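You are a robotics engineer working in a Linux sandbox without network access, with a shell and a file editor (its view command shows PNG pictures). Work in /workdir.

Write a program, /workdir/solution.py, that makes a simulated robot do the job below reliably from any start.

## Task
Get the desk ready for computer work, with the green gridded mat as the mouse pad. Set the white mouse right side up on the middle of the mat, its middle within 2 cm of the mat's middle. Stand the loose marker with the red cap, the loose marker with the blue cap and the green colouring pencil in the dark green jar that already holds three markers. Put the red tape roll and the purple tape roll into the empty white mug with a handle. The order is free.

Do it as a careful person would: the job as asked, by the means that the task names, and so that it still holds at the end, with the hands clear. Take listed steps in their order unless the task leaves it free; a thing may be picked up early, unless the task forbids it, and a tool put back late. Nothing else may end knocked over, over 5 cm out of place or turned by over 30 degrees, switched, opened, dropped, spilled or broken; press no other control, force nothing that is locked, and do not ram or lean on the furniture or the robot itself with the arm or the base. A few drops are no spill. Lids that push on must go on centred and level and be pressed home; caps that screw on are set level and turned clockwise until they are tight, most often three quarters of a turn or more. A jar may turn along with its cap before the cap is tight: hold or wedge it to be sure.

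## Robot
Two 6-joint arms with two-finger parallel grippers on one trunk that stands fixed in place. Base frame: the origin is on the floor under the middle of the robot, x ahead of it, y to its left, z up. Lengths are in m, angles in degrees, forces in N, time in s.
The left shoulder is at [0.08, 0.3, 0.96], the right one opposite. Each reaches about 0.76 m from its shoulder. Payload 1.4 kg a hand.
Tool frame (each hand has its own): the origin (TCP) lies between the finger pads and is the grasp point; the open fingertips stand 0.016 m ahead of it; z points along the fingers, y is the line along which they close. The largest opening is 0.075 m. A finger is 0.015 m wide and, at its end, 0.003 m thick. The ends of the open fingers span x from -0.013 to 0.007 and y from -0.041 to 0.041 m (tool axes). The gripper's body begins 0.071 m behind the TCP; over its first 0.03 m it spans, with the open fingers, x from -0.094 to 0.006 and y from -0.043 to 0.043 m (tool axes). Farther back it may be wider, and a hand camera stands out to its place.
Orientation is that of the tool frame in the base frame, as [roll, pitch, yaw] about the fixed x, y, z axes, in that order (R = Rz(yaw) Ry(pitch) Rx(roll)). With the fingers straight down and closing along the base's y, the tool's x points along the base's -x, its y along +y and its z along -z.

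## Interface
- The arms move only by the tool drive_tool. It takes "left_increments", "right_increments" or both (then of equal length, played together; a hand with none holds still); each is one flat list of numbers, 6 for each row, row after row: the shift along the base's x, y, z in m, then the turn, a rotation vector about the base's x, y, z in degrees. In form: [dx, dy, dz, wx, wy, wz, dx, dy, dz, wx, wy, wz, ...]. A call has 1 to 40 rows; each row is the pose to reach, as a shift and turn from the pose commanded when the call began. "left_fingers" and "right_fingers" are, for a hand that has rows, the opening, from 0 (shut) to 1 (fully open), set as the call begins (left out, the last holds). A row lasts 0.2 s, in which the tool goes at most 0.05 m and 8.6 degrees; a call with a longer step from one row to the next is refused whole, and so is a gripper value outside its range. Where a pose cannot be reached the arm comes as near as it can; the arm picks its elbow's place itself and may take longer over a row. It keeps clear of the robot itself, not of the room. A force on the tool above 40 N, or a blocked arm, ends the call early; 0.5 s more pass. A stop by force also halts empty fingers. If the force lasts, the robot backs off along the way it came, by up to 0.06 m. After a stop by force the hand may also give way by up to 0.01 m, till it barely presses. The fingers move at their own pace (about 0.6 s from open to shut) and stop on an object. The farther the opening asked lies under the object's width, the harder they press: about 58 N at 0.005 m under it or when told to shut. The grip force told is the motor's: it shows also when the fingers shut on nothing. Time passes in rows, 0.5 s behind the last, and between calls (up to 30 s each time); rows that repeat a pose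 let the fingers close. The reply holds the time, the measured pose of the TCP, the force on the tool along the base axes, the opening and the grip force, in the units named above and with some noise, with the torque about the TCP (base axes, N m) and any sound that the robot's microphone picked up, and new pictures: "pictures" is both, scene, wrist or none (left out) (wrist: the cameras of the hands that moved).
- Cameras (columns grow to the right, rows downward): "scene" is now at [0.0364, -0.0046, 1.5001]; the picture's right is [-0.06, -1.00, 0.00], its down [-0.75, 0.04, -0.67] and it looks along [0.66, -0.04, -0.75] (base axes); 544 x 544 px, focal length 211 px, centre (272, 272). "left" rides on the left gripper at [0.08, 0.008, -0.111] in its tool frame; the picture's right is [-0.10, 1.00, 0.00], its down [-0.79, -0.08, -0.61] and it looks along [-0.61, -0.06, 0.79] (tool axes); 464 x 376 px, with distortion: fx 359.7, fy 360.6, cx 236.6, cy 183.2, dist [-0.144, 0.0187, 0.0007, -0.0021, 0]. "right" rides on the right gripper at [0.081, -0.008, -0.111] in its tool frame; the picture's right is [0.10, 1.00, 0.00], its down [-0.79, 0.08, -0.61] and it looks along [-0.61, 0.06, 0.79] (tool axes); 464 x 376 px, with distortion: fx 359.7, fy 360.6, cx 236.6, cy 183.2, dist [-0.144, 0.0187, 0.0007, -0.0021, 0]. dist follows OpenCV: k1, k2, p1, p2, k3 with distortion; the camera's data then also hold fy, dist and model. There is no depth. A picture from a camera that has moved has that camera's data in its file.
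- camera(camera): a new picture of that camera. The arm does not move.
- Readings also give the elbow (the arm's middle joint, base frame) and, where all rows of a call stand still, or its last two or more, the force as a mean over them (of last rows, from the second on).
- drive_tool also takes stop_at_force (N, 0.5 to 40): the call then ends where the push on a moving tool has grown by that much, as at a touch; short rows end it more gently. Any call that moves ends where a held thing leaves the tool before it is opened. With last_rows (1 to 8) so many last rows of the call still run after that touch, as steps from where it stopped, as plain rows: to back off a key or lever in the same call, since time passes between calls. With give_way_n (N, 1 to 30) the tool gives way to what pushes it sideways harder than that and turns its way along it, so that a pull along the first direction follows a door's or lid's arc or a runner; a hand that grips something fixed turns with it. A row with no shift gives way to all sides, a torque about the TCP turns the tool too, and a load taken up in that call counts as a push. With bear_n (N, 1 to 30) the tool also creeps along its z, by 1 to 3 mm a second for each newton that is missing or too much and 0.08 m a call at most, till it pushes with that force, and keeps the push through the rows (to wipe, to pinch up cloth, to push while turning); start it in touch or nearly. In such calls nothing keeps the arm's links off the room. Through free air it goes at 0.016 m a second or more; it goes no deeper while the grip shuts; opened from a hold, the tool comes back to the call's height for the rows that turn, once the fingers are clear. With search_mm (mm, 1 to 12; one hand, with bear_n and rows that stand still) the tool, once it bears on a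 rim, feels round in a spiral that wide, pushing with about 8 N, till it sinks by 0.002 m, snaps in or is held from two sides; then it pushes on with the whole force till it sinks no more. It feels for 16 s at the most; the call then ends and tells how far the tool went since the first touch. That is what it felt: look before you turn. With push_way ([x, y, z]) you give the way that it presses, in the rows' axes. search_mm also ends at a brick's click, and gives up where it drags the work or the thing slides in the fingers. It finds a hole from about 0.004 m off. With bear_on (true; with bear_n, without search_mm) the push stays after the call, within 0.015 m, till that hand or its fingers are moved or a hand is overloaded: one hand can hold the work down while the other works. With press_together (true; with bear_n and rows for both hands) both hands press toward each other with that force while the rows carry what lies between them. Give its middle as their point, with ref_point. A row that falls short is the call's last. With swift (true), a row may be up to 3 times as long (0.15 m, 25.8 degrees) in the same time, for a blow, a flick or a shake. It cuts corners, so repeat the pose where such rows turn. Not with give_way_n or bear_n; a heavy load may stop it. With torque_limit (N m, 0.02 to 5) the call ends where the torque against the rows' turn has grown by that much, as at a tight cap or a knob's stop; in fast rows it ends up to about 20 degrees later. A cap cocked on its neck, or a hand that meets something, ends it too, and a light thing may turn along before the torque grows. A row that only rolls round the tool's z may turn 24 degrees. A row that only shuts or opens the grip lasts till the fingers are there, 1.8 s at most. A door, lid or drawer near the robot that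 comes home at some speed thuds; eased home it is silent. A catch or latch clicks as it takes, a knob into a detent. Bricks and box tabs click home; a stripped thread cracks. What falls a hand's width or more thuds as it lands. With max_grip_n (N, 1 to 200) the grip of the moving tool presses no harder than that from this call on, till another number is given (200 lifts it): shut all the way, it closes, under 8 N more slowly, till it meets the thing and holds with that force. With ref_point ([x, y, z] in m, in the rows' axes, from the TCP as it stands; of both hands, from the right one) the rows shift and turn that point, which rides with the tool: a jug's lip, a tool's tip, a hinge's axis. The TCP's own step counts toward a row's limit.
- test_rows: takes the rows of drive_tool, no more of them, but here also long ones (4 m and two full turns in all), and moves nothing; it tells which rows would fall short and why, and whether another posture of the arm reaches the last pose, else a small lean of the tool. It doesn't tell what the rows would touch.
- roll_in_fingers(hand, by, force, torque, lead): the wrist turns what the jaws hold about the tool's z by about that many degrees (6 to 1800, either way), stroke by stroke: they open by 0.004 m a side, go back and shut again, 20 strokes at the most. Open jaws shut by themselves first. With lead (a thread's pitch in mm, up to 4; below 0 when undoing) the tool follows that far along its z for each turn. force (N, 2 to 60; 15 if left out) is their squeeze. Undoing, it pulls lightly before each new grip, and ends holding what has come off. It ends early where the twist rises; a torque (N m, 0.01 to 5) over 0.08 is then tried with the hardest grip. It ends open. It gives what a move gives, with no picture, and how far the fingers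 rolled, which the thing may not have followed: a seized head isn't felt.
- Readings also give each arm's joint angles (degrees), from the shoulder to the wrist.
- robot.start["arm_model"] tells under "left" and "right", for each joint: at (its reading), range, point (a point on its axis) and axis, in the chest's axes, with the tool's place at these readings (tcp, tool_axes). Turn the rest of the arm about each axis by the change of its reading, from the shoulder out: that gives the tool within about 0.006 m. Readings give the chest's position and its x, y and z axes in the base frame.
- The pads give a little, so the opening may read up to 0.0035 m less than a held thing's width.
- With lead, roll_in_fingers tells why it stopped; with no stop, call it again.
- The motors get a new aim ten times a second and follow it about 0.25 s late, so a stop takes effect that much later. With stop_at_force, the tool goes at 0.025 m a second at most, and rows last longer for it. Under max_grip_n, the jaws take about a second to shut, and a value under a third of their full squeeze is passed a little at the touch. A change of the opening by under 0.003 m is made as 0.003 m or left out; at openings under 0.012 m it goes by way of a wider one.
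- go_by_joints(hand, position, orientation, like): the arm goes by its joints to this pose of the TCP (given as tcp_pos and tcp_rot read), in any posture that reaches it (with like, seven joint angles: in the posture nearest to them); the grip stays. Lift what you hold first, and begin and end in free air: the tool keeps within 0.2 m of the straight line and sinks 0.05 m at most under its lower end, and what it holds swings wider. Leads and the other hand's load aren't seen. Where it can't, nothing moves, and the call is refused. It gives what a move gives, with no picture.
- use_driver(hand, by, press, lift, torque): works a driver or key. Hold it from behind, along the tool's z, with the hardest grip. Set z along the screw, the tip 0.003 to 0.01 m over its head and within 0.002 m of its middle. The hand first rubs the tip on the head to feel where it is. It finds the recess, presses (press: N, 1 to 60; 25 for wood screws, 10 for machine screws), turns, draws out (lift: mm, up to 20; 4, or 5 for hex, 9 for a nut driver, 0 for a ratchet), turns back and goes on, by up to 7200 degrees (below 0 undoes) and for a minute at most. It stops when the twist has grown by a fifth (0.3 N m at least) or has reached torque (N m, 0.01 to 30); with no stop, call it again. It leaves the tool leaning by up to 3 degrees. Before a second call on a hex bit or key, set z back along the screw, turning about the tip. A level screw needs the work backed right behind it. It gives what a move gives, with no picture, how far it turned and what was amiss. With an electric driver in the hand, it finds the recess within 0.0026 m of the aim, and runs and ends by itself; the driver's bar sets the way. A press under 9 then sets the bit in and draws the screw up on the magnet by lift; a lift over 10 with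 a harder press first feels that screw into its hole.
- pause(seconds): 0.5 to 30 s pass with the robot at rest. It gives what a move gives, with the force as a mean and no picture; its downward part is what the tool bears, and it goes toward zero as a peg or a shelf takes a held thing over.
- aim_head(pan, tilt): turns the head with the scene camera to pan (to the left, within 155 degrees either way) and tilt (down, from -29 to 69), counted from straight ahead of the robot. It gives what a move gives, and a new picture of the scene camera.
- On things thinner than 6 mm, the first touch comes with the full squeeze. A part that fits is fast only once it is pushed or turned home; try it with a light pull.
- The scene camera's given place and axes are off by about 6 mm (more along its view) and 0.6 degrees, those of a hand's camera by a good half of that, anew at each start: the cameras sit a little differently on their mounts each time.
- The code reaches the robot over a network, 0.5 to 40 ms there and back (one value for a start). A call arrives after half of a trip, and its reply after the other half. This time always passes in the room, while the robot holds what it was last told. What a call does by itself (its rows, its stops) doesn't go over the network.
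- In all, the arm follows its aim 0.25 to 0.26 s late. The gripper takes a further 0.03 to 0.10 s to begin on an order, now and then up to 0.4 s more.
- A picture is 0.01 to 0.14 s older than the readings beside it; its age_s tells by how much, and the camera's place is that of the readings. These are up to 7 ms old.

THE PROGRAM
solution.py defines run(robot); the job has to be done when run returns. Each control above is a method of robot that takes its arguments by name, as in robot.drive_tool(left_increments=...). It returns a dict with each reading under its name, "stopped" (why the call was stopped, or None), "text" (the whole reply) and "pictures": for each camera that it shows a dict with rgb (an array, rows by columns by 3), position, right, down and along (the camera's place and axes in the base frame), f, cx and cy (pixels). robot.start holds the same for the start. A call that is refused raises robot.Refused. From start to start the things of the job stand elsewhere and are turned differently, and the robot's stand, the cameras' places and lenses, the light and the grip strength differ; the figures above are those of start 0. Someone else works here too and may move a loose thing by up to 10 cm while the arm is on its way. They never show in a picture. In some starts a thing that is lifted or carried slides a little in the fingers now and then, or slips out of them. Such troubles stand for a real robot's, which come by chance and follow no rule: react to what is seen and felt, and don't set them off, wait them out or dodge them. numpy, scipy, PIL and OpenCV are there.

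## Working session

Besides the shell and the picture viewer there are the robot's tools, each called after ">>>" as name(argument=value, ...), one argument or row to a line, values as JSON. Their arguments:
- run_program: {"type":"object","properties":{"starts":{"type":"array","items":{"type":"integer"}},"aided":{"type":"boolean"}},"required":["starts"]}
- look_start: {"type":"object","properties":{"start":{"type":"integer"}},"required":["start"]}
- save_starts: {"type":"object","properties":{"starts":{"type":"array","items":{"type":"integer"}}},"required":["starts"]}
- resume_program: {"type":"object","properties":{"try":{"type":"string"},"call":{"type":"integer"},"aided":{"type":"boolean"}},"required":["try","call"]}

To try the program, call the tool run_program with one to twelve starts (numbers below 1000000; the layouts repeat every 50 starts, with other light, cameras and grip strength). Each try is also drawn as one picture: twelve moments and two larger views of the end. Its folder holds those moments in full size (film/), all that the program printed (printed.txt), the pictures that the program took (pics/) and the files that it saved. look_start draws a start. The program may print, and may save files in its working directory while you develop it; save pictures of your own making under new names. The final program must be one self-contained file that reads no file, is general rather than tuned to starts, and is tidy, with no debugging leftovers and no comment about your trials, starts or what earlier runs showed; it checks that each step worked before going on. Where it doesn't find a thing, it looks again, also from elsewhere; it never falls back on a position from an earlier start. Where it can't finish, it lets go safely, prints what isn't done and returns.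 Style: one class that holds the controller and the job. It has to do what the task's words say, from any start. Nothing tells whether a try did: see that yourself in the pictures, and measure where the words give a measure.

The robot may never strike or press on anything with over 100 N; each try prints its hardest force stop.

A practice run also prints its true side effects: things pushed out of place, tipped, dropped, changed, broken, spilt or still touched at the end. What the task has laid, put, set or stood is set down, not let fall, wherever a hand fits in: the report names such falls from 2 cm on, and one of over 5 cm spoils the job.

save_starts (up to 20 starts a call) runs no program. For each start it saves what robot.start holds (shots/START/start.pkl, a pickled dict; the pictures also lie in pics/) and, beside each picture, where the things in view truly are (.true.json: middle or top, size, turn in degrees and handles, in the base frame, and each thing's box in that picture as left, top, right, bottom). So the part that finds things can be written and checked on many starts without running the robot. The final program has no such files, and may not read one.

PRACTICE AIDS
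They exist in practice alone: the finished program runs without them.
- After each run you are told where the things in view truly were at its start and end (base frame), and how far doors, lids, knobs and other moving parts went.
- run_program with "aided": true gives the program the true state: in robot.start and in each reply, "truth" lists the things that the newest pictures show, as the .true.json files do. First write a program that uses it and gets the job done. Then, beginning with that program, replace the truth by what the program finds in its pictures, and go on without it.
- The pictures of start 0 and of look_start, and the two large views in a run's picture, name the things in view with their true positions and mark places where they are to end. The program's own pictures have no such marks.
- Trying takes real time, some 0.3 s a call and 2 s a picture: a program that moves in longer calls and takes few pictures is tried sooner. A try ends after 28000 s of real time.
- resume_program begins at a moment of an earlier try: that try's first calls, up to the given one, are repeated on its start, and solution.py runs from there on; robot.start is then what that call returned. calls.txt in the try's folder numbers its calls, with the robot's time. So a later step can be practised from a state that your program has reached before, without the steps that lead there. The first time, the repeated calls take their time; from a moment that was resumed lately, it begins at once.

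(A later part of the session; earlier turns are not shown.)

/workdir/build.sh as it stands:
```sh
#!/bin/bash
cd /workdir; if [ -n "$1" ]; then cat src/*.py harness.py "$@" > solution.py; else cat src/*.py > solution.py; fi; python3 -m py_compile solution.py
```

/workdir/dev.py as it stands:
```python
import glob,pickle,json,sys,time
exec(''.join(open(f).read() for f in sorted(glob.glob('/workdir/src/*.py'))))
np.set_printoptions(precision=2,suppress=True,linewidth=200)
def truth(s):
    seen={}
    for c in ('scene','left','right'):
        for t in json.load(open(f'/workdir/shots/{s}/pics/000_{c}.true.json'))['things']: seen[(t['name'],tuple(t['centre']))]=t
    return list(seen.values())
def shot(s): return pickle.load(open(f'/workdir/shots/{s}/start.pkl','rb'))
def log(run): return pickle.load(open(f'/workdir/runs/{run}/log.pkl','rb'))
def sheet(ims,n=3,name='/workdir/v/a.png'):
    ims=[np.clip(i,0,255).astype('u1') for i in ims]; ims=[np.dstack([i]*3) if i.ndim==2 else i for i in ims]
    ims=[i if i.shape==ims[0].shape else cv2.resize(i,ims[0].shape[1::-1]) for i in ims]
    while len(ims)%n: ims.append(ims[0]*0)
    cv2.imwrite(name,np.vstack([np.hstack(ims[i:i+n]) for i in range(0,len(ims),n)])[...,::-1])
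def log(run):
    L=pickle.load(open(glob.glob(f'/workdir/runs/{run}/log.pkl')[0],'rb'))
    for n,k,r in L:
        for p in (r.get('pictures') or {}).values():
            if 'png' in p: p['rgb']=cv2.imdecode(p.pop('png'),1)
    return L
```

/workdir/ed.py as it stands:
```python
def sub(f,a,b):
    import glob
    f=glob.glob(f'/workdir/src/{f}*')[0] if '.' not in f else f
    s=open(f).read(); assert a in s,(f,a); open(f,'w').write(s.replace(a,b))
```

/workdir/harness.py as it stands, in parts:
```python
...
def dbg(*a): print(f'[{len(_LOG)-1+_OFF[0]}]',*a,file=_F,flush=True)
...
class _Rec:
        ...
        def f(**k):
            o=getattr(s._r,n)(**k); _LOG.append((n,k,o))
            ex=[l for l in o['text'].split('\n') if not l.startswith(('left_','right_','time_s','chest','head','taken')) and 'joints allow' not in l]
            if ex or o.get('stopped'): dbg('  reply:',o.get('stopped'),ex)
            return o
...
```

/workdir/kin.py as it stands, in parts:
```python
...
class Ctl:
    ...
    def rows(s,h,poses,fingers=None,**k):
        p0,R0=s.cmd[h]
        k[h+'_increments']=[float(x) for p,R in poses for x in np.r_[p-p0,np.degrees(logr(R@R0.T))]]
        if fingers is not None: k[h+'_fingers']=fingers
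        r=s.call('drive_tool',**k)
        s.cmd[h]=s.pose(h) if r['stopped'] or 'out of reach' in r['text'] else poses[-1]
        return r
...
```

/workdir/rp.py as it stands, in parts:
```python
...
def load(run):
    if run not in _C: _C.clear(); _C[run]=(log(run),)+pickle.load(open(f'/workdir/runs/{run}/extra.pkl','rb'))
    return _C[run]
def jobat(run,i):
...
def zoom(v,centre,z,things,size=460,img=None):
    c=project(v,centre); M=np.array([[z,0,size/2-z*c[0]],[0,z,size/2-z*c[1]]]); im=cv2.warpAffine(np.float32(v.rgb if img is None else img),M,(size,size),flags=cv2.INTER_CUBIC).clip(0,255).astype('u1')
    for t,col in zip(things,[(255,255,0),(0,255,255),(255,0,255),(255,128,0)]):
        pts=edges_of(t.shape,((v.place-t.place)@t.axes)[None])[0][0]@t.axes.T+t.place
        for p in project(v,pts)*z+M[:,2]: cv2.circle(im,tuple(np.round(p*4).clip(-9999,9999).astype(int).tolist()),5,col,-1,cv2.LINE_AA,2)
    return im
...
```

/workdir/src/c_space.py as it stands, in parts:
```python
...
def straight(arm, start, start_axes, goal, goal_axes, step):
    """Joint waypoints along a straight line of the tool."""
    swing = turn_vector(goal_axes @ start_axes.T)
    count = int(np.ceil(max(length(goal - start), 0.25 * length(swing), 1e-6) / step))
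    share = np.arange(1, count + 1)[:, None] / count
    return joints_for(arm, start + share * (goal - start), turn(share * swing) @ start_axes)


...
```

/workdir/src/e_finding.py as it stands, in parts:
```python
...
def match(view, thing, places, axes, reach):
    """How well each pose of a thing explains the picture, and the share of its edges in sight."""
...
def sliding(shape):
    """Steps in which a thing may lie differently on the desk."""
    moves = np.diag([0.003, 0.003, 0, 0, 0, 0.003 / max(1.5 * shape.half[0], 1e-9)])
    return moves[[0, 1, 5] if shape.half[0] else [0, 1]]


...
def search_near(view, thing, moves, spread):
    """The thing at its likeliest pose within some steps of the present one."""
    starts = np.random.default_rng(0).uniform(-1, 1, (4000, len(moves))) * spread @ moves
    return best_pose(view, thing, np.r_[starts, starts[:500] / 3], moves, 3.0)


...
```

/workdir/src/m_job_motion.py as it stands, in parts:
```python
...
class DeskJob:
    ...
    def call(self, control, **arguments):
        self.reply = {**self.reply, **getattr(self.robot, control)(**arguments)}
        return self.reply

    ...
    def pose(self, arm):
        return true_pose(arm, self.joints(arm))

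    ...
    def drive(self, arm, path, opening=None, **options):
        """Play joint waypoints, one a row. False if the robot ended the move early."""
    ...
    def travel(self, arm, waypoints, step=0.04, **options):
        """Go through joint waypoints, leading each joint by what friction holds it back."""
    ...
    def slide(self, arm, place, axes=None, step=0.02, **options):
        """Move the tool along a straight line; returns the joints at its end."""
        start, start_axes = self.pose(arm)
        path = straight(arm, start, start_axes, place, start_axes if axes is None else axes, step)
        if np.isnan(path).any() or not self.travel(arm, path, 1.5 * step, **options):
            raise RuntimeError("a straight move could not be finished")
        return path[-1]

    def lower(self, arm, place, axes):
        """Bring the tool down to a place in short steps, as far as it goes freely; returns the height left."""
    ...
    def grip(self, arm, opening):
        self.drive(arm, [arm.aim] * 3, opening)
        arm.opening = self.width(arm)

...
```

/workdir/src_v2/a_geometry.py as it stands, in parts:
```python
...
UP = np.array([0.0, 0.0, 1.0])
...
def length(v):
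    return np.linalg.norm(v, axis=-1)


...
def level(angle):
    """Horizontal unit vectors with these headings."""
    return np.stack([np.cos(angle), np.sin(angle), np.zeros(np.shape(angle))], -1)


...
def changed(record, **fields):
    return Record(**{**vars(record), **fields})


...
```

View /workdir/v/a.png

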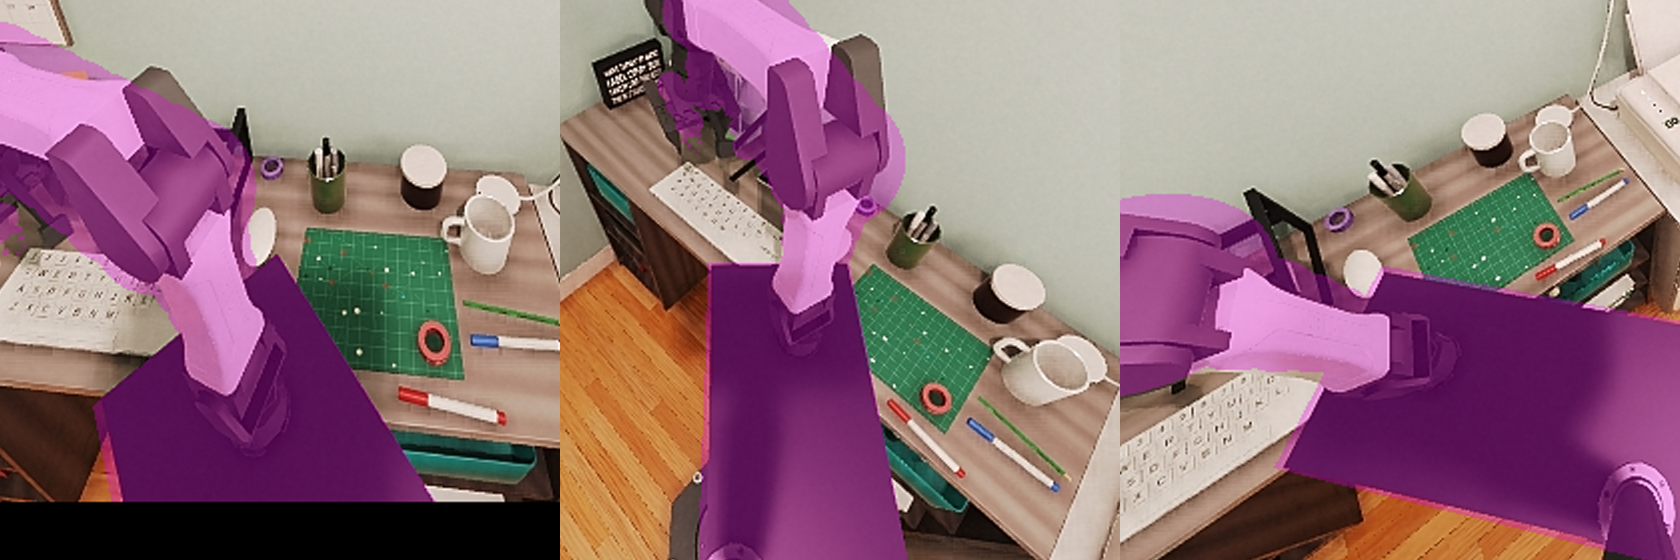

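```bash
cd /workdir && for r in 007_start2 008_start12 008_start21; do echo $r; grep -A1 "lined up" runs/$r/dbg.txt | grep -v "^--" | cut -c1-150; grep "near.*\(cap\|pencil\)" runs/$r/dbg.txt | cut -c1-100; done; python3 -c "
from rp import *
L,V,S=load('008_start5'); ims=[]
for i,k in ((140,2),(164,2),(194,3),(215,3),(274,4),(248,4)):
    j,v,a=jobat('008_start5',i); t=j.loose[k]; f=search_near(v,t,sliding(t.shape),6)
    T=[u for u in L[i][2]['truth'] if u['name'] in('paint marker','colouring pencil')]; u=min(T,key=lambda u:length(np.array(u['centre'])-f.place))
    tt=changed(f,place=np.array(u['centre']))
    ims.append(zoom(v,f.place,1.3,[f,tt],500))
sheet(ims,3)
"
```

```text
007_start2
[73]   lined up cost 11.2 [ 565 -147  812] [ 0.24 -0.2  -0.95] hold [  0 -17   9] err [0 0 2]
[81]   lower left [1 1 2] [-8.1, -2.0, 1.9]
[122]   lined up cost 2.0 [ 565 -147  811] [ 0.24 -0.2  -0.95] hold [  0 -16   9] err [ 1 -1  0]
[130]   lower left [1 0 5] [-0.6, -0.4, 2.9]
[154]   lined up cost 0.0 [666  57 880] [ 0.86  0.51 -0.07] hold [54  0 15] err [ 0 -1 -2]
[164]   lower left [0 0 4] [-2.5, -1.1, 1.9]
[184]   lined up cost 0.0 [668  56 881] [ 0.86  0.5  -0.08] hold [55  0 14] err [-1  1  0]
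[194]   lower left [1 0 2] [-5.9, -3.1, 1.4]
[217]   lined up cost 0.0 [663  55 893] [ 0.86  0.51 -0.08] hold [58  0 17] err [0 0 1]
[227]   lower left [ 1  0 10] [-9.0, -4.6, 4.6]
[137]    near  the red cap 0.75 seen 0.58 shift [-3 -1  0] 1.0deg err [-5  1  0]
[150]    near  the red cap 0.50 seen 0.78 shift [-2 -1 -1] 0.7deg err [-5  0  4]
[172]    near the blue cap 0.64 seen 0.56 shift [-1  1  0] 1.0deg err [-4  0  0]
[183]    near the blue cap 0.43 seen 0.78 shift [-3 -2 -2] 0.2deg err [-5 -1  3]
[202]    near green pencil 0.46 seen 0.40 shift [ 0 -4  0] 1.8deg err [-3  4  0]
[204]    near green pencil 0.45 seen 0.42 shift [-3 -1  0] 2.3deg err [-6  3  0]
[206]    near green pencil 0.45 seen 0.40 shift [ 0 -1  0] 0.2deg err [-6  2  0]
[215]    near green pencil 0.78 seen 0.80 shift [-3 -2  4] 0.3deg err [-4 -2 12]
008_start12
[73]   lined up cost 7.7 [ 568 -108  814] [ 0.24  0.2  -0.95] hold [ 0 17 14] err [ 0  0 -2]
[81]   lower left [ 3 -1  3] [-6.6, -4.6, 1.9]
[124]   lined up cost 0.9 [561 -93 812] [ 0.37 -0.07 -0.93] hold [  0 -17  17] err [ 0  0 -1]
[132]   lower left [-2  1 -2] [-5.5, -2.7, -0.2]
[177]   lined up cost 0.0 [635 232 878] [ 0.99 -0.12  0.01] hold [56  0 13] err [-1  0 -1]
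[187]   lower left [ 2 -1  5] [-3.2, 0.0, 3.3]
[251]   lined up cost 0.0 [636 238 878] [ 0.99 -0.11 -0.07] hold [55  0 16] err [ 0  1 -1]
[261]   lower left [2 0 4] [1.0, 0.6, 4.1]
[309]   lined up cost 0.0 [630 237 896] [ 0.99 -0.11  0.02] hold [65  0 13] err [ 0 -1  0]
[319]   lower left [0 0 0] [0.9, 0.3, 2.2]
[139]    near  the red cap 1.17 shift [-2 -1  0] 1.4deg err [-4 -4  0]
[164]    near  the red cap 1.10 shift [-1 -3  0] 1.2deg err [ 0 -5  0]
[175]    near  the red cap 0.88 shift [ 0  0 -4] 0.6deg err [-5 -2  3]
[195]    near the blue cap 0.65 shift [1 3 0] 0.9deg err [-1  4  0]
[216]    near the blue cap 1.21 shift [-1 -3  0] 0.8deg err [ 0 -5  0]
[239]    near the blue cap 1.15 shift [ 0 -4  0] 0.6deg err [-3 -4  0]
[249]    near the blue cap 0.81 shift [-2  0 -2] 0.8deg err [-7 -2  1]
[269]    near green pencil 0.74 shift [-3 -6  0] 0.3deg err [-7  1  0]
[290]    near green pencil 0.83 shift [-2  0  0] 0.6deg err [-10   2   0]
[305]    near green pencil 1.03 shift [-2  0  0] 1.1deg err [-7 -3 -6]
008_start21
[73]   lined up cost 8.0 [ 564 -145  811] [ 0.24 -0.19 -0.95] hold [  2 -16  12] err [0 0 0]
[81]   lower left [1 2 0] [2.3, 1.1, 1.9]
[124]   lined up cost 2.0 [ 564 -146  811] [ 0.24 -0.19 -0.95] hold [  2 -17   9] err [-1  0 -1]
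[132]   lower left [2 1 5] [-2.6, -0.4, 1.3]
[155]   lined up cost 0.0 [636  69 877] [ 0.84  0.54 -0.07] hold [54  0 15] err [-1  0 -1]
[165]   lower left [0 0 5] [-5.3, -3.0, 3.2]
[212]   lined up cost 0.0 [635  73 876] [ 0.84  0.54 -0.08] hold [53  0 15] err [-1  2  0]
[222]   lower left [0 1 6] [-6.7, -4.2, 2.8]
[271]   lined up cost 0.0 [628 103 895] [ 0.94 -0.33 -0.09] hold [62  0 17] err [-1 -1  0]
[280]   lower left [ 1 -1 10] [-0.6, 0.7, 3.5]
[139]    near  the red cap 1.17 shift [-2  2  0] 0.8deg err [-5  2  0]
[153]    near  the red cap 0.50 shift [-2 -1 -1] 1.2deg err [-5 -3  2]
[173]    near the blue cap 1.28 shift [-1  1  0] 1.2deg err [-4 -1  0]
[184]    near the blue cap 1.17 shift [-3  1  0] 0.9deg err [-5  1  0]
[195]    near the blue cap 1.06 shift [-3  3  0] 1.2deg err [-5  4 -1]
[208]    near the blue cap 0.51 shift [-2 -1 -1] 0.5deg err [-5 -1  5]
[230]    near green pencil 1.00 shift [-2 -7  0] 0.3deg err [-1  0  0]
[232]    near green pencil 0.92 shift [-2  1  0] 0.5deg err [-3  1  0]
[254]    near green pencil 0.85 shift [-1 -2  0] 0.2deg err [-10  -7   0]
[269]    near green pencil 1.20 shift [-1  0  3] 0.3deg err [-6 -2  9]
```

View /workdir/v/a.png

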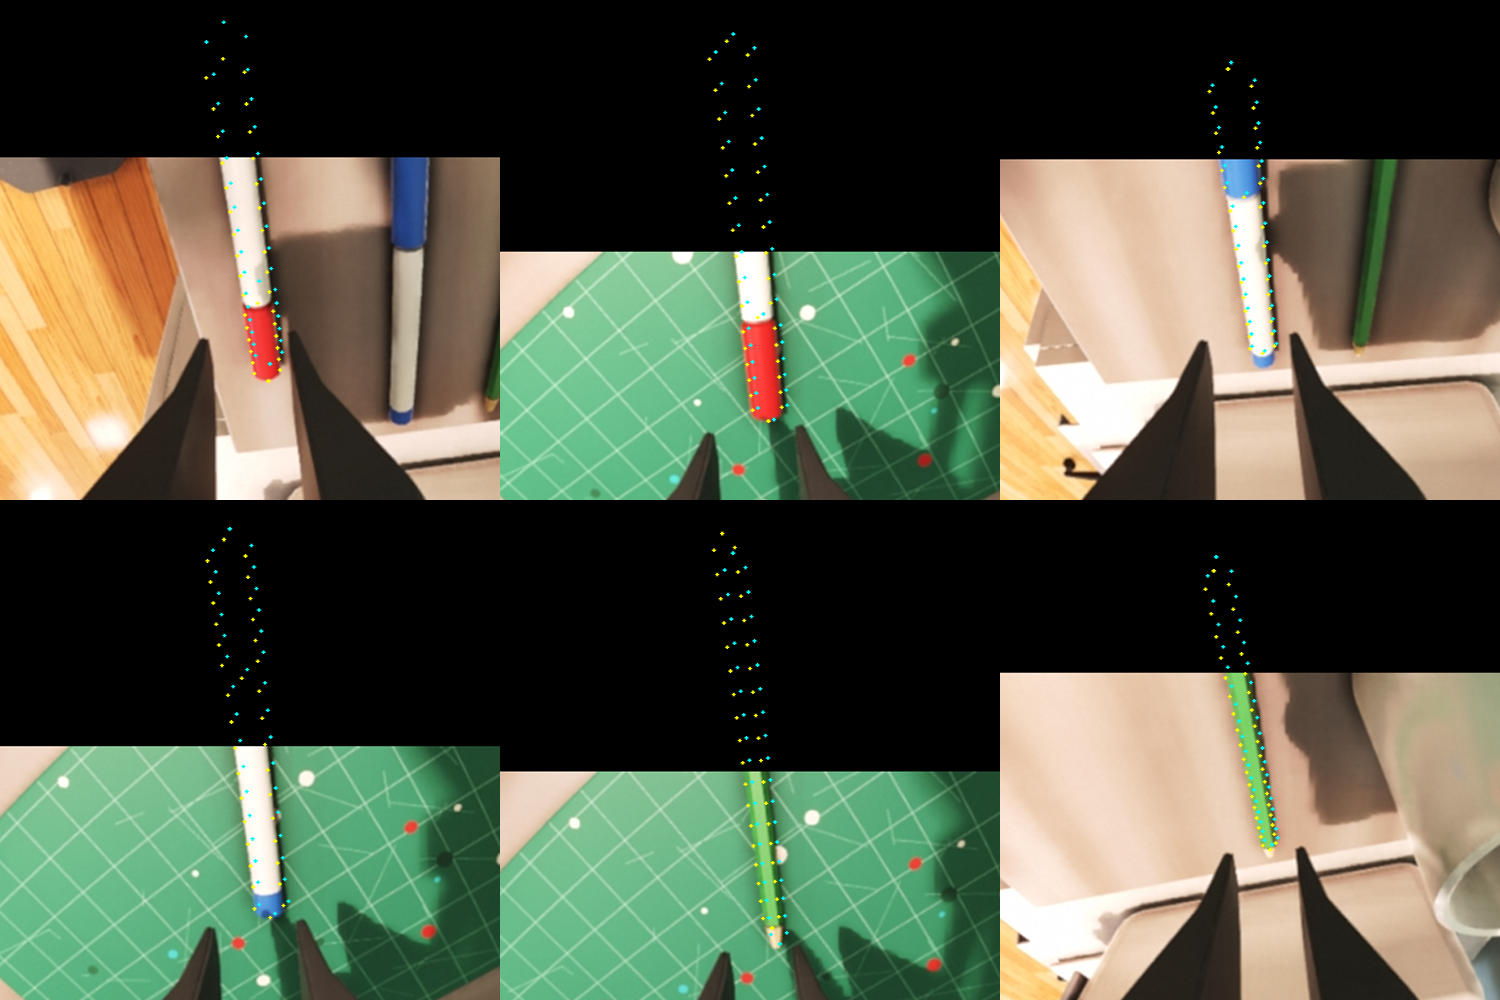

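```bash
cd /workdir && grep -h -B3 -A4 "reply:" runs/008_start21/dbg.txt | cut -c1-220 | head -50; sed -n '/blue cap/,/green pencil/p' runs/008_start12/dbg.txt | grep -v desk | sed -n '1,200p' | grep "plan\|grip" | cut -c1-140
```

```text
[171]  plan marker with the blue cap right cost 0.1 relay None 0s z [ 0.   -0.09 -1.  ]
[173]    near the blue cap 1.28 shift [-1  1  0] 1.2deg err [-4 -1  0]
[177]   grip 0.000 -> 0.0123 [ 426 -126  768] [-0.1, -1.2, 3.3]
[179]   reply: stopped in row 3 (right hand): the held thing left the tool; the commanded pose is now the measured one ['stopped in row 3 (right hand): the held thing left the tool; the commanded pose is now the measured
[179] TROUBLE a straight move could not be finished ['put_away', 'pick', 'slide']
[180]   grip 0.025 -> 0.0251 [ 428 -126  827] [-0.1, -1.0, -0.4]
[180] survey t= 320.9
[182]    desk the blue cap 1.24 [ 423 -175] 87 err [-2  0  0]
[182]  plan marker with the blue cap right cost 0.1 relay None 0s z [-0.   -0.09 -1.  ]
[184]    near the blue cap 1.17 shift [-3  1  0] 0.9deg err [-5  1  0]
[188]   grip 0.000 -> 0.0123 [ 424 -120  769] [0.2, 0.0, 2.5]
[190]   reply: stopped in row 3 (right hand): the held thing left the tool; the commanded pose is now the measured one ['stopped in row 3 (right hand): the held thing left the tool; the commanded pose is now the measured
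[190] TROUBLE a straight move could not be finished ['put_away', 'pick', 'slide']
[191]   grip 0.025 -> 0.0251 [ 422 -117  827] [-0.4, 0.4, 0.3]
[191] survey t= 343.4
[193]    desk the blue cap 1.23 [ 415 -155] 85 err [-2  1 -1]
[193]  plan marker with the blue cap right cost 33.6 relay left 0s z [ 0.31  0.32 -0.9 ]
[202]   grip 0.000 -> 0.0117 [ 484 -126  774] [-2.2, -1.1, 4.4]
[210]   grip 0.025 -> 0.0257 [388  33 775] [0.1, 0.5, 1.9]
[214]  plan marker with the blue cap left cost 3.6 relay left 1s z [ 0.06 -0.06 -1.  ]
[221]   grip 0.000 -> 0.0125 [436 -13 771] [-1.4, 1.4, 3.0]
[233]   grip 0.025 -> 0.0254 [434 120 772] [-2.1, 1.6, 0.0]
[237]  plan marker with the blue cap left cost 0.2 relay None 0s z [-0.08  0.04 -1.  ]
[244]   grip 0.000 -> 0.0125 [463 104 772] [-3.2, 1.1, 2.6]
[262]   grip 0.019 -> 0.0191 [638 237 884] [-0.6, -0.5, -0.6]
[267]  plan green pencil left cost 6.0 relay left 0s z [ 0.01 -0.42 -0.91]
```

```bash
cd /workdir && python3 - <<'E'
from ed import sub
sub('m_','''        """Play joint waypoints, one a row. False if the robot ended the move early."""''','''        """Play joint waypoints, one a row."""''')
sub('m_','''            reply = self.robot.drive_tool(**{arm.hand + "_increments": rows.ravel().tolist()}, **options)
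            self.reply = {**self.reply, **reply}
''','''            reply = self.call("drive_tool", **{arm.hand + "_increments": rows.ravel().tolist()}, **options)
''')
sub('m_','''                return False
            arm.command, arm.aim = (places[-1], axes[-1]), part[-1]
        return True
''','''                raise RuntimeError(reply["stopped"] or f"the {arm.hand} arm fell short of a pose")
            arm.command, arm.aim = (places[-1], axes[-1]), part[-1]
''')
sub('m_','        return self.drive(arm, path + path[-1:], **options)','        self.drive(arm, path + path[-1:], **options)')
sub('m_','''            if not self.drive(arm, [command] * 2):
                raise RuntimeError("the arm was stopped")
''','''            self.drive(arm, [command] * 2)
''')
sub('m_','''    def slide(self, arm, place, axes=None, step=0.02, **options):
        """Move the tool along a straight line; returns the joints at its end."""
        start, start_axes = self.pose(arm)
        path = straight(arm, start, start_axes, place, start_axes if axes is None else axes, step)
        if np.isnan(path).any() or not self.travel(arm, path, 1.5 * step, **options):
            raise RuntimeError("a straight move could not be finished")
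        return path[-1]
''','''    def slide(self, arm, place, axes, step=0.02):
        """Move the tool along a straight line; returns the joints at its end."""
        path = straight(arm, *self.pose(arm), place, axes, step)
        if np.isnan(path).any():
            raise RuntimeError(f"a straight move is out of the {arm.hand} arm's reach")
        self.travel(arm, path, 1.5 * step)
        return path[-1]
''')
sub('m_','''        if path is None or not self.travel(arm, path, **options):
            raise RuntimeError(f"the {arm.hand} arm does not get through")
''','''        if path is None:
            raise RuntimeError(f"the {arm.hand} arm finds no way through")
        self.travel(arm, path, **options)
''')
sub('d_','insets = (0.016, 0.026) if near_end','insets = (0.013, 0.023) if near_end')
sub('p_','''                if self.lower(arm, stroke.places[-1], stroke.axes) < 0.02:''','''                if self.lower(arm, stroke.places[-1], stroke.axes) < 0.023 + 0.006 * len(blocked):''')
sub('p_','''            self.slide(arm, place, axes, step=0.008)
            self.grip(arm, 0.0)''','''            self.slide(arm, place - 0.0015 * min(thing.failures, 2) * UP, axes, step=0.008)
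            self.grip(arm, 0.0)''')
E
cat > f1.py <<'E'
from rp import *
import re
rng=np.random.default_rng(1)
for run in sys.argv[1:]:
    out={}
    for line in open(f'runs/{run}/dbg.txt'):
        m=re.match(r'\[(\d+)\]\s+near (.*?) ([\d.]+) shift',line)
        if not m: continue
        i,name,sc=int(m[1]),m[2].strip(),float(m[3]); j,v,a=jobat(run,i)
        t=[t for t in j.standing+j.loose if t.name.endswith(name)][0]
        if t.place is None: continue
        fs=[]
        for k in range(5):
            d=level(rng.uniform(0,7))*rng.uniform(.035,.1); f=search_near(v,changed(t,place=t.place+d),sliding(t.shape),6)
            if length(f.place-t.place)>.015: fs.append(f.score)
        out.setdefault(t.shape.kind,[]).append((sc,max(fs,default=0)))
    for k,x in out.items(): print(run,k,' '.join(f'{a:.2f}/{b:.2f}' for a,b in x),flush=True)
E
python3 f1.py 008_start5 008_start12 008_start21; python3 -c "
from dev import *
print({(t['name'],t.get('tilt')) for s in range(36) for t in truth(s) if t['name'] in ('wireless mouse','washi tape roll','blank mug')})"
```

```text
008_start5 jar 0.48/0.26 0.66/0.36 0.66/0.39 0.55/0.38
008_start5 mug 0.54/0.31 0.61/0.34 0.64/0.27
008_start5 roll 1.04/0.28 0.86/0.20 1.05/0.16
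008_start5 pen 1.11/0.29 1.10/0.62 1.10/0.20 0.97/0.63 1.11/0.39 0.89/0.79 0.93/0.83 0.86/0.20
008_start5 mouse 0.82/0.36 1.17/0.40
008_start12 jar 0.56/0.30 0.69/0.51 0.69/0.30 0.59/0.49
008_start12 mug 0.49/0.22 0.50/0.35 0.64/0.33
008_start12 roll 0.95/0.16 0.86/0.17 0.95/0.21
008_start12 pen 1.17/0.30 1.10/0.59 0.65/0.15 1.21/0.13 1.15/0.19 0.74/0.65 0.83/0.20
008_start12 mouse 0.91/0.30 1.24/0.37
008_start21 jar 0.63/0.26 0.77/0.45 0.67/0.44 0.67/0.54
008_start21 mug 0.72/0.37 0.84/0.32 0.82/0.40
008_start21 roll 1.13/0.19 0.90/0.20 1.20/0.24
008_start21 pen 1.17/0.20 1.28/0.89 1.17/0.26 1.06/0.38 1.00/0.92 0.92/0.65 0.85/0.62
008_start21 mouse 0.80/0.53 1.29/0.51
{('blank mug', 0), ('wireless mouse', 0), ('washi tape roll', 0)}
```

```bash
cd /workdir && ./build.sh empty.py && python3 t2.py 9,18
```

```text
9 l 6.8 (3s) | l 1.9 (2s) | l 1.4 (0s) | r>l 7.8 (1s) | r>l 22.1 (0s) | l 11.3 (0s)
18 r 8.8 (3s) | l>r 28.2 (1s) | r 0.0 (0s) | r 0.0 (0s) | r 0.5 (0s) | l 1.0 (0s)
```

>>> run_program(
  starts=[9,4,13,18,72,76],
  aided=true,
)

```text
start 9: the program ran to its end; ended at 73 s after 30 calls; force stops 0; side effects: none; picture: runs/009_start9/film.png
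truly, at the start (base frame, m): wireless mouse middle [0.174, 0.528, 0.766], turned -40.0 degrees; craft mat middle [0.276, 0.332, 0.751], turned 135.0 degrees; paint marker middle [0.264, 0.17, 0.756], turned 129.0 degrees; marker jar middle [0.32, 0.513, 0.8], turned 54.0 degrees; paint marker middle [0.394, 0.145, 0.756], turned 137.0 degrees; colouring pencil middle [0.424, 0.167, 0.753], turned 129.0 degrees; washi tape roll middle [0.297, 0.226, 0.759], turned 135.0 degrees; blank mug middle [0.454, 0.268, 0.797], turned 135.0 degrees; washi tape roll middle [0.264, 0.637, 0.757], turned 75.0 degrees; keyboard delete key middle [0.07, 0.544, 0.763], slid to -0.0 (shut 0.0, open 0.002); paint marker middle [0.304, 0.514, 0.824], turned 54.0 degrees; keyboard enter key middle [0.033, 0.514, 0.763], slid to -0.0 (shut 0.0, open 0.002); paint marker middle [0.33, 0.526, 0.824], turned 54.0 degrees; paint marker middle [0.327, 0.498, 0.824], turned 54.0 degrees; laptop stand middle [0.096, 0.704, 0.826], turned -45.0 degrees; phone middle [0.095, 0.704, 0.754], turned 49.0 degrees
truly, at the end (base frame, m): wireless mouse middle [0.174, 0.528, 0.766], turned -40.0 degrees; craft mat middle [0.276, 0.332, 0.751], turned 135.0 degrees; paint marker middle [0.264, 0.17, 0.756], turned 129.0 degrees; marker jar middle [0.32, 0.513, 0.8], turned 54.0 degrees; paint marker middle [0.394, 0.145, 0.756], turned 137.0 degrees; colouring pencil middle [0.424, 0.167, 0.753], turned 129.0 degrees; washi tape roll middle [0.297, 0.226, 0.759], turned 135.0 degrees; blank mug middle [0.454, 0.268, 0.797], turned 135.0 degrees; washi tape roll middle [0.264, 0.637, 0.757], turned 75.0 degrees; paint marker middle [0.327, 0.498, 0.824], turned 54.0 degrees; paint marker middle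 [0.304, 0.514, 0.824], turned 54.0 degrees; amber candle jar middle [0.47, 0.4, 0.791], turned 45.0 degrees; paint marker middle [0.33, 0.526, 0.824], turned 54.0 degrees; phone charging pad middle [0.573, 0.29, 0.756], turned -135.0 degrees; printer test page key middle [0.488, -0.014, 0.868], slid to -0.0 (shut 0.0, open 0.002); printer copy key middle [0.46, -0.042, 0.868], slid to -0.0 (shut 0.0, open 0.002)
truly, parts that move: keyboard delete key slides from 0 (shut) to 2 (open) mm: -0 at the start, -0 to -0 on the way, -0 at the end; keyboard enter key slides from 0 (shut) to 2 (open) mm: -0 at the start, -0 to -0 on the way, -0 at the end; printer ink door turns from 0 (shut) to 70 (open) degrees: 0 at the start, 0 to 0 on the way, 0 at the end; printer copy key slides from 0 (shut) to 2 (open) mm: -0 at the start, -0 to -0 on the way, -0 at the end; keyboard zero key slides from 0 (shut) to 2 (open) mm: -0 at the start, -0 to -0 on the way, -0 at the end; keyboard p key slides from 0 (shut) to 2 (open) mm: -0 at the start, -0 to -0 on the way, -0 at the end; printer test page key slides from 0 (shut) to 2 (open) mm: -0 at the start, -0 to -0 on the way, -0 at the end; keyboard l key slides from 0 (shut) to 2 (open) mm: -0 at the start, -0 to -0 on the way, -0 at the end
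Trouble: the right arm fell short of a pose.
Not done: red tape roll, purple tape roll, marker with the red cap, marker with the blue cap, green pencil, white mouse.

start 4: the program ran to its end; ended at 519 s after 282 calls; force stops 0; side effects: none; picture: runs/009_start4/film.png
truly, at the start (base frame, m): wireless mouse middle [0.419, 0.189, 0.766], turned -85.0 degrees; craft mat middle [0.473, 0.0, 0.751], turned -1.0 degrees; paint marker middle [0.39, -0.132, 0.756], turned -173.0 degrees; marker jar middle [0.657, 0.047, 0.8], turned -176.0 degrees; paint marker middle [0.412, -0.279, 0.756], turned -48.0 degrees; colouring pencil middle [0.48, -0.229, 0.753], turned 90.0 degrees; washi tape roll middle [0.384, 0.062, 0.759], turned -1.0 degrees; blank mug middle [0.56, -0.181, 0.797], turned 90.0 degrees; washi tape roll middle [0.554, 0.189, 0.757], turned 71.0 degrees; printer test page key middle [0.385, -0.405, 0.868], slid to -0.0 (shut 0.0, open 0.002); printer copy key middle [0.345, -0.405, 0.868], slid to -0.0 (shut 0.0, open 0.002); keyboard enter key middle [0.437, 0.29, 0.763], slid to -0.0 (shut 0.0, open 0.002); keyboard l key middle [0.437, 0.355, 0.763], slid to -0.0 (shut 0.0, open 0.002); keyboard p key middle [0.46, 0.336, 0.763], slid to -0.0 (shut 0.0, open 0.002); keyboard o key middle [0.46, 0.363, 0.763], slid to -0.0 (shut 0.0, open 0.002); keyboard k key middle [0.437, 0.381, 0.763], slid to -0.0 (shut 0.0, open 0.002)
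truly, at the end (base frame, m): wireless mouse middle [0.473, 0.0, 0.768], turned -87.0 degrees; craft mat middle [0.473, 0.0, 0.751], turned -1.0 degrees; paint marker middle [0.641, 0.053, 0.824], turned 161.0 degrees; marker jar middle [0.657, 0.047, 0.8], turned -176.0 degrees; paint marker middle [0.645, 0.042, 0.824], turned -151.0 degrees; colouring pencil middle [0.637, 0.036, 0.833], turned -60.0 degrees; blank mug middle [0.558, -0.182, 0.797], turned 93.0 degrees; printer copy key middle [0.345, -0.405, 0.868], slid to -0.0 (shut 0.0, open 0.002); printer test page key middle [0.385, -0.405, 0.868], slid to -0.0 (shut 0.0, open 0.002); printer ink door middle [0.32, -0.41, 0.795], turned to 0.0 degrees (shut 0.0, open 70.0); printer lid middle [0.431, -0.608, 0.875], turned to -0.0 degrees (shut 0.0, open 85.0); keyboard space key middle [0.39, 0.455, 0.763], slid to -0.0 (shut 0.0, open 0.002); printer middle [0.472, -0.575, 0.835], turned -90.0 degrees; keyboard v key middle [0.413, 0.479, 0.763], slid to -0.0 (shut 0.0, open 0.002); keyboard b key middle [0.413, 0.453, 0.763], slid to -0.0 (shut 0.0, open 0.002); keyboard c key middle [0.413, 0.506, 0.763], slid to -0.0 (shut 0.0, open 0.002)
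truly, parts that move: printer test page key slides from 0 (shut) to 2 (open) mm: -0 at the start, -0 to -0 on the way, -0 at the end; printer copy key slides from 0 (shut) to 2 (open) mm: -0 at the start, -0 to -0 on the way, -0 at the end; keyboard enter key slides from 0 (shut) to 2 (open) mm: -0 at the start, -0 to -0 on the way, -0 at the end; keyboard l key slides from 0 (shut) to 2 (open) mm: -0 at the start, -0 to -0 on the way, -0 at the end; keyboard p key slides from 0 (shut) to 2 (open) mm: -0 at the start, -0 to -0 on the way, -0 at the end; keyboard o key slides from 0 (shut) to 2 (open) mm: -0 at the start, -0 to -0 on the way, -0 at the end; keyboard k key slides from 0 (shut) to 2 (open) mm: -0 at the start, -0 to -0 on the way, -0 at the end; printer ink door turns from 0 (shut) to 70 (open) degrees: 0 at the start, 0 to 0 on the way, 0 at the end
Trouble: the marker with the blue cap is not where it was seen.
Trouble: the marker with the blue cap is not where it was seen.
Trouble: the marker with the blue cap is not where it was seen.
Trouble: the marker with the blue cap is not where it was seen.
Trouble: the marker with the blue cap is not where it was seen.
Not done: marker with the blue cap.

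start 13: the program ran to its end; ended at 543 s after 302 calls; force stops 0; side effects: none; picture: runs/009_start13/film.png
truly, at the start (base frame, m): wireless mouse middle [0.442, 0.237, 0.766], turned -85.0 degrees; craft mat middle [0.48, 0.04, 0.751], turned 90.0 degrees; paint marker middle [0.356, -0.148, 0.756], turned -85.0 degrees; marker jar middle [0.641, 0.082, 0.8], turned 115.0 degrees; paint marker middle [0.412, -0.198, 0.756], turned -85.0 degrees; colouring pencil middle [0.53, -0.236, 0.753], turned -23.0 degrees; washi tape roll middle [0.42, -0.05, 0.759], turned 90.0 degrees; blank mug middle [0.56, -0.131, 0.797], turned 90.0 degrees; washi tape roll middle [0.63, 0.221, 0.757], turned 106.0 degrees; printer copy key middle [0.345, -0.355, 0.868], slid to -0.0 (shut 0.0, open 0.002); printer test page key middle [0.385, -0.355, 0.868], slid to -0.0 (shut 0.0, open 0.002); printer ink door middle [0.32, -0.36, 0.795], turned to 0.0 degrees (shut 0.0, open 70.0); keyboard enter key middle [0.437, 0.34, 0.763], slid to -0.0 (shut 0.0, open 0.002); keyboard delete key middle [0.484, 0.335, 0.763], slid to -0.0 (shut 0.0, open 0.002); keyboard p key middle [0.46, 0.386, 0.763], slid to -0.0 (shut 0.0, open 0.002); keyboard l key middle [0.437, 0.405, 0.763], slid to -0.0 (shut 0.0, open 0.002)
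truly, at the end (base frame, m): wireless mouse middle [0.482, 0.041, 0.768], turned -89.0 degrees; craft mat middle [0.48, 0.04, 0.751], turned 90.0 degrees; paint marker middle [0.651, 0.095, 0.822], turned -145.0 degrees; marker jar middle [0.641, 0.082, 0.8], turned 115.0 degrees; paint marker middle [0.627, 0.071, 0.824], turned -93.0 degrees; colouring pencil middle [0.619, 0.089, 0.833], turned -25.0 degrees; blank mug middle [0.56, -0.132, 0.797], turned 92.0 degrees; printer copy key middle [0.345, -0.355, 0.868], slid to -0.0 (shut 0.0, open 0.002); printer test page key middle [0.385, -0.355, 0.868], slid to -0.0 (shut 0.0, open 0.002); printer lid middle [0.431, -0.558, 0.875], turned to -0.0 degrees (shut 0.0, open 85.0); printer ink door middle [0.32, -0.36, 0.795], turned to 0.0 degrees (shut 0.0, open 70.0); printer middle [0.472, -0.525, 0.835], turned -90.0 degrees; keyboard space key middle [0.39, 0.505, 0.763], slid to -0.0 (shut 0.0, open 0.002); keyboard b key middle [0.413, 0.503, 0.763], slid to -0.0 (shut 0.0, open 0.002); keyboard v key middle [0.413, 0.529, 0.763], slid to -0.0 (shut 0.0, open 0.002); keyboard n key middle [0.413, 0.476, 0.763], slid to -0.0 (shut 0.0, open 0.002)
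truly, parts that move: printer copy key slides from 0 (shut) to 2 (open) mm: -0 at the start, -0 to -0 on the way, -0 at the end; printer test page key slides from 0 (shut) to 2 (open) mm: -0 at the start, -0 to -0 on the way, -0 at the end; printer ink door turns from 0 (shut) to 70 (open) degrees: 0 at the start, 0 to 0 on the way, 0 at the end; keyboard enter key slides from 0 (shut) to 2 (open) mm: -0 at the start, -0 to -0 on the way, -0 at the end; keyboard delete key slides from 0 (shut) to 2 (open) mm: -0 at the start, -0 to -0 on the way, -0 at the end; keyboard p key slides from 0 (shut) to 2 (open) mm: -0 at the start, -0 to -0 on the way, -0 at the end; keyboard l key slides from 0 (shut) to 2 (open) mm: -0 at the start, -0 to -0 on the way, -0 at the end; printer lid turns from 0 (shut) to 85 (open) degrees: -0 at the start, -0 to -0 on the way, -0 at the end
Trouble: the marker with the blue cap is not where it was seen.
Trouble: the marker with the blue cap is not where it was seen.
Trouble: the marker with the blue cap is not in the hand.
Trouble: the marker with the blue cap is not where it was seen.
Trouble: the marker with the blue cap is not where it was seen.
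Not done: marker with the blue cap.

start 18: the program ran to its end; ended at 465 s after 243 calls; force stops 0; side effects: none; picture: runs/009_start18/film.png
truly, at the start (base frame, m): wireless mouse middle [0.527, 0.184, 0.766], turned -85.0 degrees; craft mat middle [0.53, -0.01, 0.751], turned 90.0 degrees; paint marker middle [0.407, -0.147, 0.756], turned 101.0 degrees; marker jar middle [0.733, 0.035, 0.8], turned -116.0 degrees; paint marker middle [0.48, -0.23, 0.756], turned 90.0 degrees; colouring pencil middle [0.53, -0.229, 0.753], turned 90.0 degrees; washi tape roll middle [0.47, -0.1, 0.759], turned 90.0 degrees; blank mug middle [0.61, -0.181, 0.797], turned 90.0 degrees; washi tape roll middle [0.735, 0.123, 0.757], turned -80.0 degrees; printer copy key middle [0.395, -0.405, 0.868], slid to -0.0 (shut 0.0, open 0.002); printer test page key middle [0.435, -0.405, 0.868], slid to -0.0 (shut 0.0, open 0.002); printer ink door middle [0.37, -0.41, 0.795], turned to 0.0 degrees (shut 0.0, open 70.0); keyboard enter key middle [0.487, 0.29, 0.763], slid to -0.0 (shut 0.0, open 0.002); keyboard l key middle [0.487, 0.355, 0.763], slid to -0.0 (shut 0.0, open 0.002); keyboard m key middle [0.463, 0.4, 0.763], slid to -0.0 (shut 0.0, open 0.002); keyboard p key middle [0.51, 0.336, 0.763], slid to -0.0 (shut 0.0, open 0.002)
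truly, at the end (base frame, m): wireless mouse middle [0.526, -0.01, 0.768], turned -93.0 degrees; craft mat middle [0.53, -0.01, 0.751], turned 90.0 degrees; paint marker middle [0.745, 0.05, 0.823], turned 51.0 degrees; marker jar middle [0.733, 0.035, 0.8], turned -116.0 degrees; paint marker middle [0.737, 0.038, 0.823], turned 30.0 degrees; blank mug middle [0.613, -0.181, 0.797], turned 87.0 degrees; washi tape roll middle [0.744, 0.118, 0.757], turned -97.0 degrees; printer copy key middle [0.395, -0.405, 0.868], slid to -0.0 (shut 0.0, open 0.002); printer test page key middle [0.435, -0.405, 0.868], slid to -0.0 (shut 0.0, open 0.002); printer ink door middle [0.37, -0.41, 0.795], turned to 0.0 degrees (shut 0.0, open 70.0); printer lid middle [0.481, -0.608, 0.875], turned to -0.0 degrees (shut 0.0, open 85.0); keyboard space key middle [0.44, 0.455, 0.763], slid to -0.0 (shut 0.0, open 0.002); keyboard v key middle [0.463, 0.479, 0.763], slid to -0.0 (shut 0.0, open 0.002); keyboard b key middle [0.463, 0.453, 0.763], slid to -0.0 (shut 0.0, open 0.002); keyboard c key middle [0.463, 0.506, 0.763], slid to -0.0 (shut 0.0, open 0.002); keyboard n key middle [0.463, 0.426, 0.763], slid to -0.0 (shut 0.0, open 0.002)
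truly, parts that move: printer copy key slides from 0 (shut) to 2 (open) mm: -0 at the start, -0 to -0 on the way, -0 at the end; printer test page key slides from 0 (shut) to 2 (open) mm: -0 at the start, -0 to -0 on the way, -0 at the end; printer ink door turns from 0 (shut) to 70 (open) degrees: 0 at the start, 0 to 0 on the way, 0 at the end; keyboard enter key slides from 0 (shut) to 2 (open) mm: -0 at the start, -0 to -0 on the way, -0 at the end; keyboard l key slides from 0 (shut) to 2 (open) mm: -0 at the start, -0 to -0 on the way, -0 at the end; keyboard m key slides from 0 (shut) to 2 (open) mm: -0 at the start, -0 to -0 on the way, -0 at the end; keyboard p key slides from 0 (shut) to 2 (open) mm: -0 at the start, -0 to -0 on the way, -0 at the end; keyboard k key slides from 0 (shut) to 2 (open) mm: -0 at the start, -0 to -0 on the way, -0 at the end
Trouble: the purple tape roll is not in the hand.
Trouble: there is no way to take hold of the purple tape roll.
Trouble: there is no way to take hold of the purple tape roll.
Trouble: stopped in row 3 (left hand): the held thing left the tool; the commanded pose is now the measured one.
Trouble: there is no way to take hold of the purple tape roll.
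Trouble: there is no way to take hold of the purple tape roll.
Trouble: there is no way to take hold of the purple tape roll.
Trouble: the marker with the red cap is not where it was seen.
Trouble: the marker with the red cap is not where it was seen.
Trouble: the marker with the red cap is not where it was seen.
Trouble: the marker with the red cap is not where it was seen.
Trouble: the marker with the red cap is not where it was seen.
Not done: purple tape roll, marker with the red cap.

start 72: the program ran to its end; ended at 557 s after 316 calls; force stops 0; side effects: none; picture: runs/009_start72/film.png
truly, at the start (base frame, m): wireless mouse middle [0.473, 0.212, 0.766], turned -85.0 degrees; craft mat middle [0.48, 0.04, 0.751], turned 90.0 degrees; paint marker middle [0.38, -0.18, 0.756], turned 90.0 degrees; marker jar middle [0.622, 0.133, 0.8], turned 82.0 degrees; paint marker middle [0.435, -0.209, 0.756], turned -85.0 degrees; colouring pencil middle [0.488, -0.204, 0.753], turned 84.0 degrees; washi tape roll middle [0.42, -0.05, 0.759], turned 90.0 degrees; blank mug middle [0.56, -0.131, 0.797], turned 90.0 degrees; washi tape roll middle [0.674, 0.27, 0.757], turned 78.0 degrees; printer copy key middle [0.345, -0.355, 0.868], slid to -0.0 (shut 0.0, open 0.002); printer test page key middle [0.385, -0.355, 0.868], slid to -0.0 (shut 0.0, open 0.002); printer ink door middle [0.32, -0.36, 0.795], turned to 0.0 degrees (shut 0.0, open 70.0); keyboard enter key middle [0.437, 0.34, 0.763], slid to -0.0 (shut 0.0, open 0.002); keyboard delete key middle [0.484, 0.335, 0.763], slid to -0.0 (shut 0.0, open 0.002); keyboard p key middle [0.46, 0.386, 0.763], slid to -0.0 (shut 0.0, open 0.002); keyboard l key middle [0.437, 0.405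, 0.763], slid to -0.0 (shut 0.0, open 0.002)
truly, at the end (base frame, m): wireless mouse middle [0.482, 0.041, 0.768], turned -89.0 degrees; craft mat middle [0.48, 0.04, 0.751], turned 90.0 degrees; paint marker middle [0.637, 0.14, 0.821], turned 47.0 degrees; marker jar middle [0.622, 0.133, 0.8], turned 82.0 degrees; paint marker middle [0.599, 0.126, 0.824], turned 88.0 degrees; colouring pencil middle [0.609, 0.12, 0.833], turned -147.0 degrees; blank mug middle [0.539, -0.171, 0.797], turned 94.0 degrees; washi tape roll middle [0.541, -0.189, 0.778], turned -7.0 degrees; printer copy key middle [0.345, -0.355, 0.868], slid to -0.0 (shut 0.0, open 0.002); printer test page key middle [0.385, -0.355, 0.868], slid to -0.0 (shut 0.0, open 0.002); printer lid middle [0.431, -0.558, 0.875], turned to -0.0 degrees (shut 0.0, open 85.0); printer middle [0.472, -0.525, 0.835], turned -90.0 degrees; keyboard space key middle [0.39, 0.505, 0.763], slid to -0.0 (shut 0.0, open 0.002); keyboard b key middle [0.413, 0.503, 0.763], slid to -0.0 (shut 0.0, open 0.002); keyboard n key middle [0.413, 0.476, 0.763], slid to -0.0 (shut 0.0, open 0.002); keyboard v key middle [0.413, 0.529, 0.763], slid to -0.0 (shut 0.0, open 0.002)
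truly, parts that move: printer copy key slides from 0 (shut) to 2 (open) mm: -0 at the start, -0 to -0 on the way, -0 at the end; printer test page key slides from 0 (shut) to 2 (open) mm: -0 at the start, -0 to -0 on the way, -0 at the end; printer ink door turns from 0 (shut) to 70 (open) degrees: 0 at the start, 0 to 0 on the way, 0 at the end; keyboard enter key slides from 0 (shut) to 2 (open) mm: -0 at the start, -0 to -0 on the way, -0 at the end; keyboard delete key slides from 0 (shut) to 2 (open) mm: -0 at the start, -0 to -0 on the way, -0 at the end; keyboard p key slides from 0 (shut) to 2 (open) mm: -0 at the start, -0 to -0 on the way, -0 at the end; keyboard l key slides from 0 (shut) to 2 (open) mm: -0 at the start, -0 to -0 on the way, -0 at the end; printer lid turns from 0 (shut) to 85 (open) degrees: -0 at the start, -0 to -0 on the way, -0 at the end
Trouble: the white mug is not where it was seen.
Trouble: the marker with the blue cap is not in the hand.
Trouble: the marker with the blue cap is not where it was seen.
Trouble: the marker with the blue cap is not in the hand.
Trouble: the marker with the blue cap is not in the hand.
Trouble: the marker with the blue cap is not in the hand.
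Not done: marker with the blue cap.

start 76: the program ran to its end; ended at 500 s after 287 calls; force stops 0; side effects: none; picture: runs/009_start76/film.png
truly, at the start (base frame, m): wireless mouse middle [0.499, 0.174, 0.766], turned -85.0 degrees; craft mat middle [0.53, -0.01, 0.751], turned 90.0 degrees; paint marker middle [0.412, -0.169, 0.756], turned -89.0 degrees; marker jar middle [0.709, 0.066, 0.8], turned -150.0 degrees; paint marker middle [0.48, -0.23, 0.756], turned 90.0 degrees; colouring pencil middle [0.53, -0.229, 0.753], turned 90.0 degrees; washi tape roll middle [0.47, -0.1, 0.759], turned 90.0 degrees; blank mug middle [0.602, -0.222, 0.797], turned -83.0 degrees; washi tape roll middle [0.733, 0.2, 0.757], turned -67.0 degrees; printer copy key middle [0.395, -0.405, 0.868], slid to -0.0 (shut 0.0, open 0.002); printer test page key middle [0.435, -0.405, 0.868], slid to -0.0 (shut 0.0, open 0.002); printer ink door middle [0.37, -0.41, 0.795], turned to 0.0 degrees (shut 0.0, open 70.0); keyboard enter key middle [0.487, 0.29, 0.763], slid to -0.0 (shut 0.0, open 0.002); keyboard l key middle [0.487, 0.355, 0.763], slid to -0.0 (shut 0.0, open 0.002); keyboard m key middle [0.463, 0.4, 0.763], slid to -0.0 (shut 0.0, open 0.002); keyboard p key middle [0.51, 0.336, 0.763], slid to -0.0 (shut 0.0, open 0.002)
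truly, at the end (base frame, m): wireless mouse middle [0.524, -0.009, 0.768], turned -88.0 degrees; craft mat middle [0.53, -0.01, 0.751], turned 90.0 degrees; marker jar middle [0.709, 0.066, 0.8], turned -150.0 degrees; paint marker middle [0.709, 0.065, 0.824], turned 29.0 degrees; colouring pencil middle [0.694, 0.054, 0.833], turned -149.0 degrees; blank mug middle [0.604, -0.221, 0.797], turned -84.0 degrees; washi tape roll middle [0.605, -0.21, 0.778], turned -26.0 degrees; printer copy key middle [0.395, -0.405, 0.868], slid to -0.0 (shut 0.0, open 0.002); printer test page key middle [0.435, -0.405, 0.868], slid to -0.0 (shut 0.0, open 0.002); printer ink door middle [0.37, -0.41, 0.795], turned to 0.0 degrees (shut 0.0, open 70.0); printer lid middle [0.481, -0.608, 0.875], turned to -0.0 degrees (shut 0.0, open 85.0); keyboard space key middle [0.44, 0.455, 0.763], slid to -0.0 (shut 0.0, open 0.002); keyboard v key middle [0.463, 0.479, 0.763], slid to -0.0 (shut 0.0, open 0.002); keyboard b key middle [0.463, 0.453, 0.763], slid to -0.0 (shut 0.0, open 0.002); keyboard c key middle [0.463, 0.506, 0.763], slid to -0.0 (shut 0.0, open 0.002); keyboard n key middle [0.463, 0.426, 0.763], slid to -0.0 (shut 0.0, open 0.002)
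truly, parts that move: printer copy key slides from 0 (shut) to 2 (open) mm: -0 at the start, -0 to -0 on the way, -0 at the end; printer test page key slides from 0 (shut) to 2 (open) mm: -0 at the start, -0 to -0 on the way, -0 at the end; printer ink door turns from 0 (shut) to 70 (open) degrees: 0 at the start, 0 to 0 on the way, 0 at the end; keyboard enter key slides from 0 (shut) to 2 (open) mm: -0 at the start, -0 to -0 on the way, -0 at the end; keyboard l key slides from 0 (shut) to 2 (open) mm: -0 at the start, -0 to -0 on the way, -0 at the end; keyboard m key slides from 0 (shut) to 2 (open) mm: -0 at the start, -0 to -0 on the way, -0 at the end; keyboard p key slides from 0 (shut) to 2 (open) mm: -0 at the start, -0 to -0 on the way, -0 at the end; keyboard k key slides from 0 (shut) to 2 (open) mm: -0 at the start, -0 to -0 on the way, -0 at the end
Trouble: the purple tape roll is not in the hand.
Trouble: the purple tape roll is not in the hand.
The desk is ready.
```

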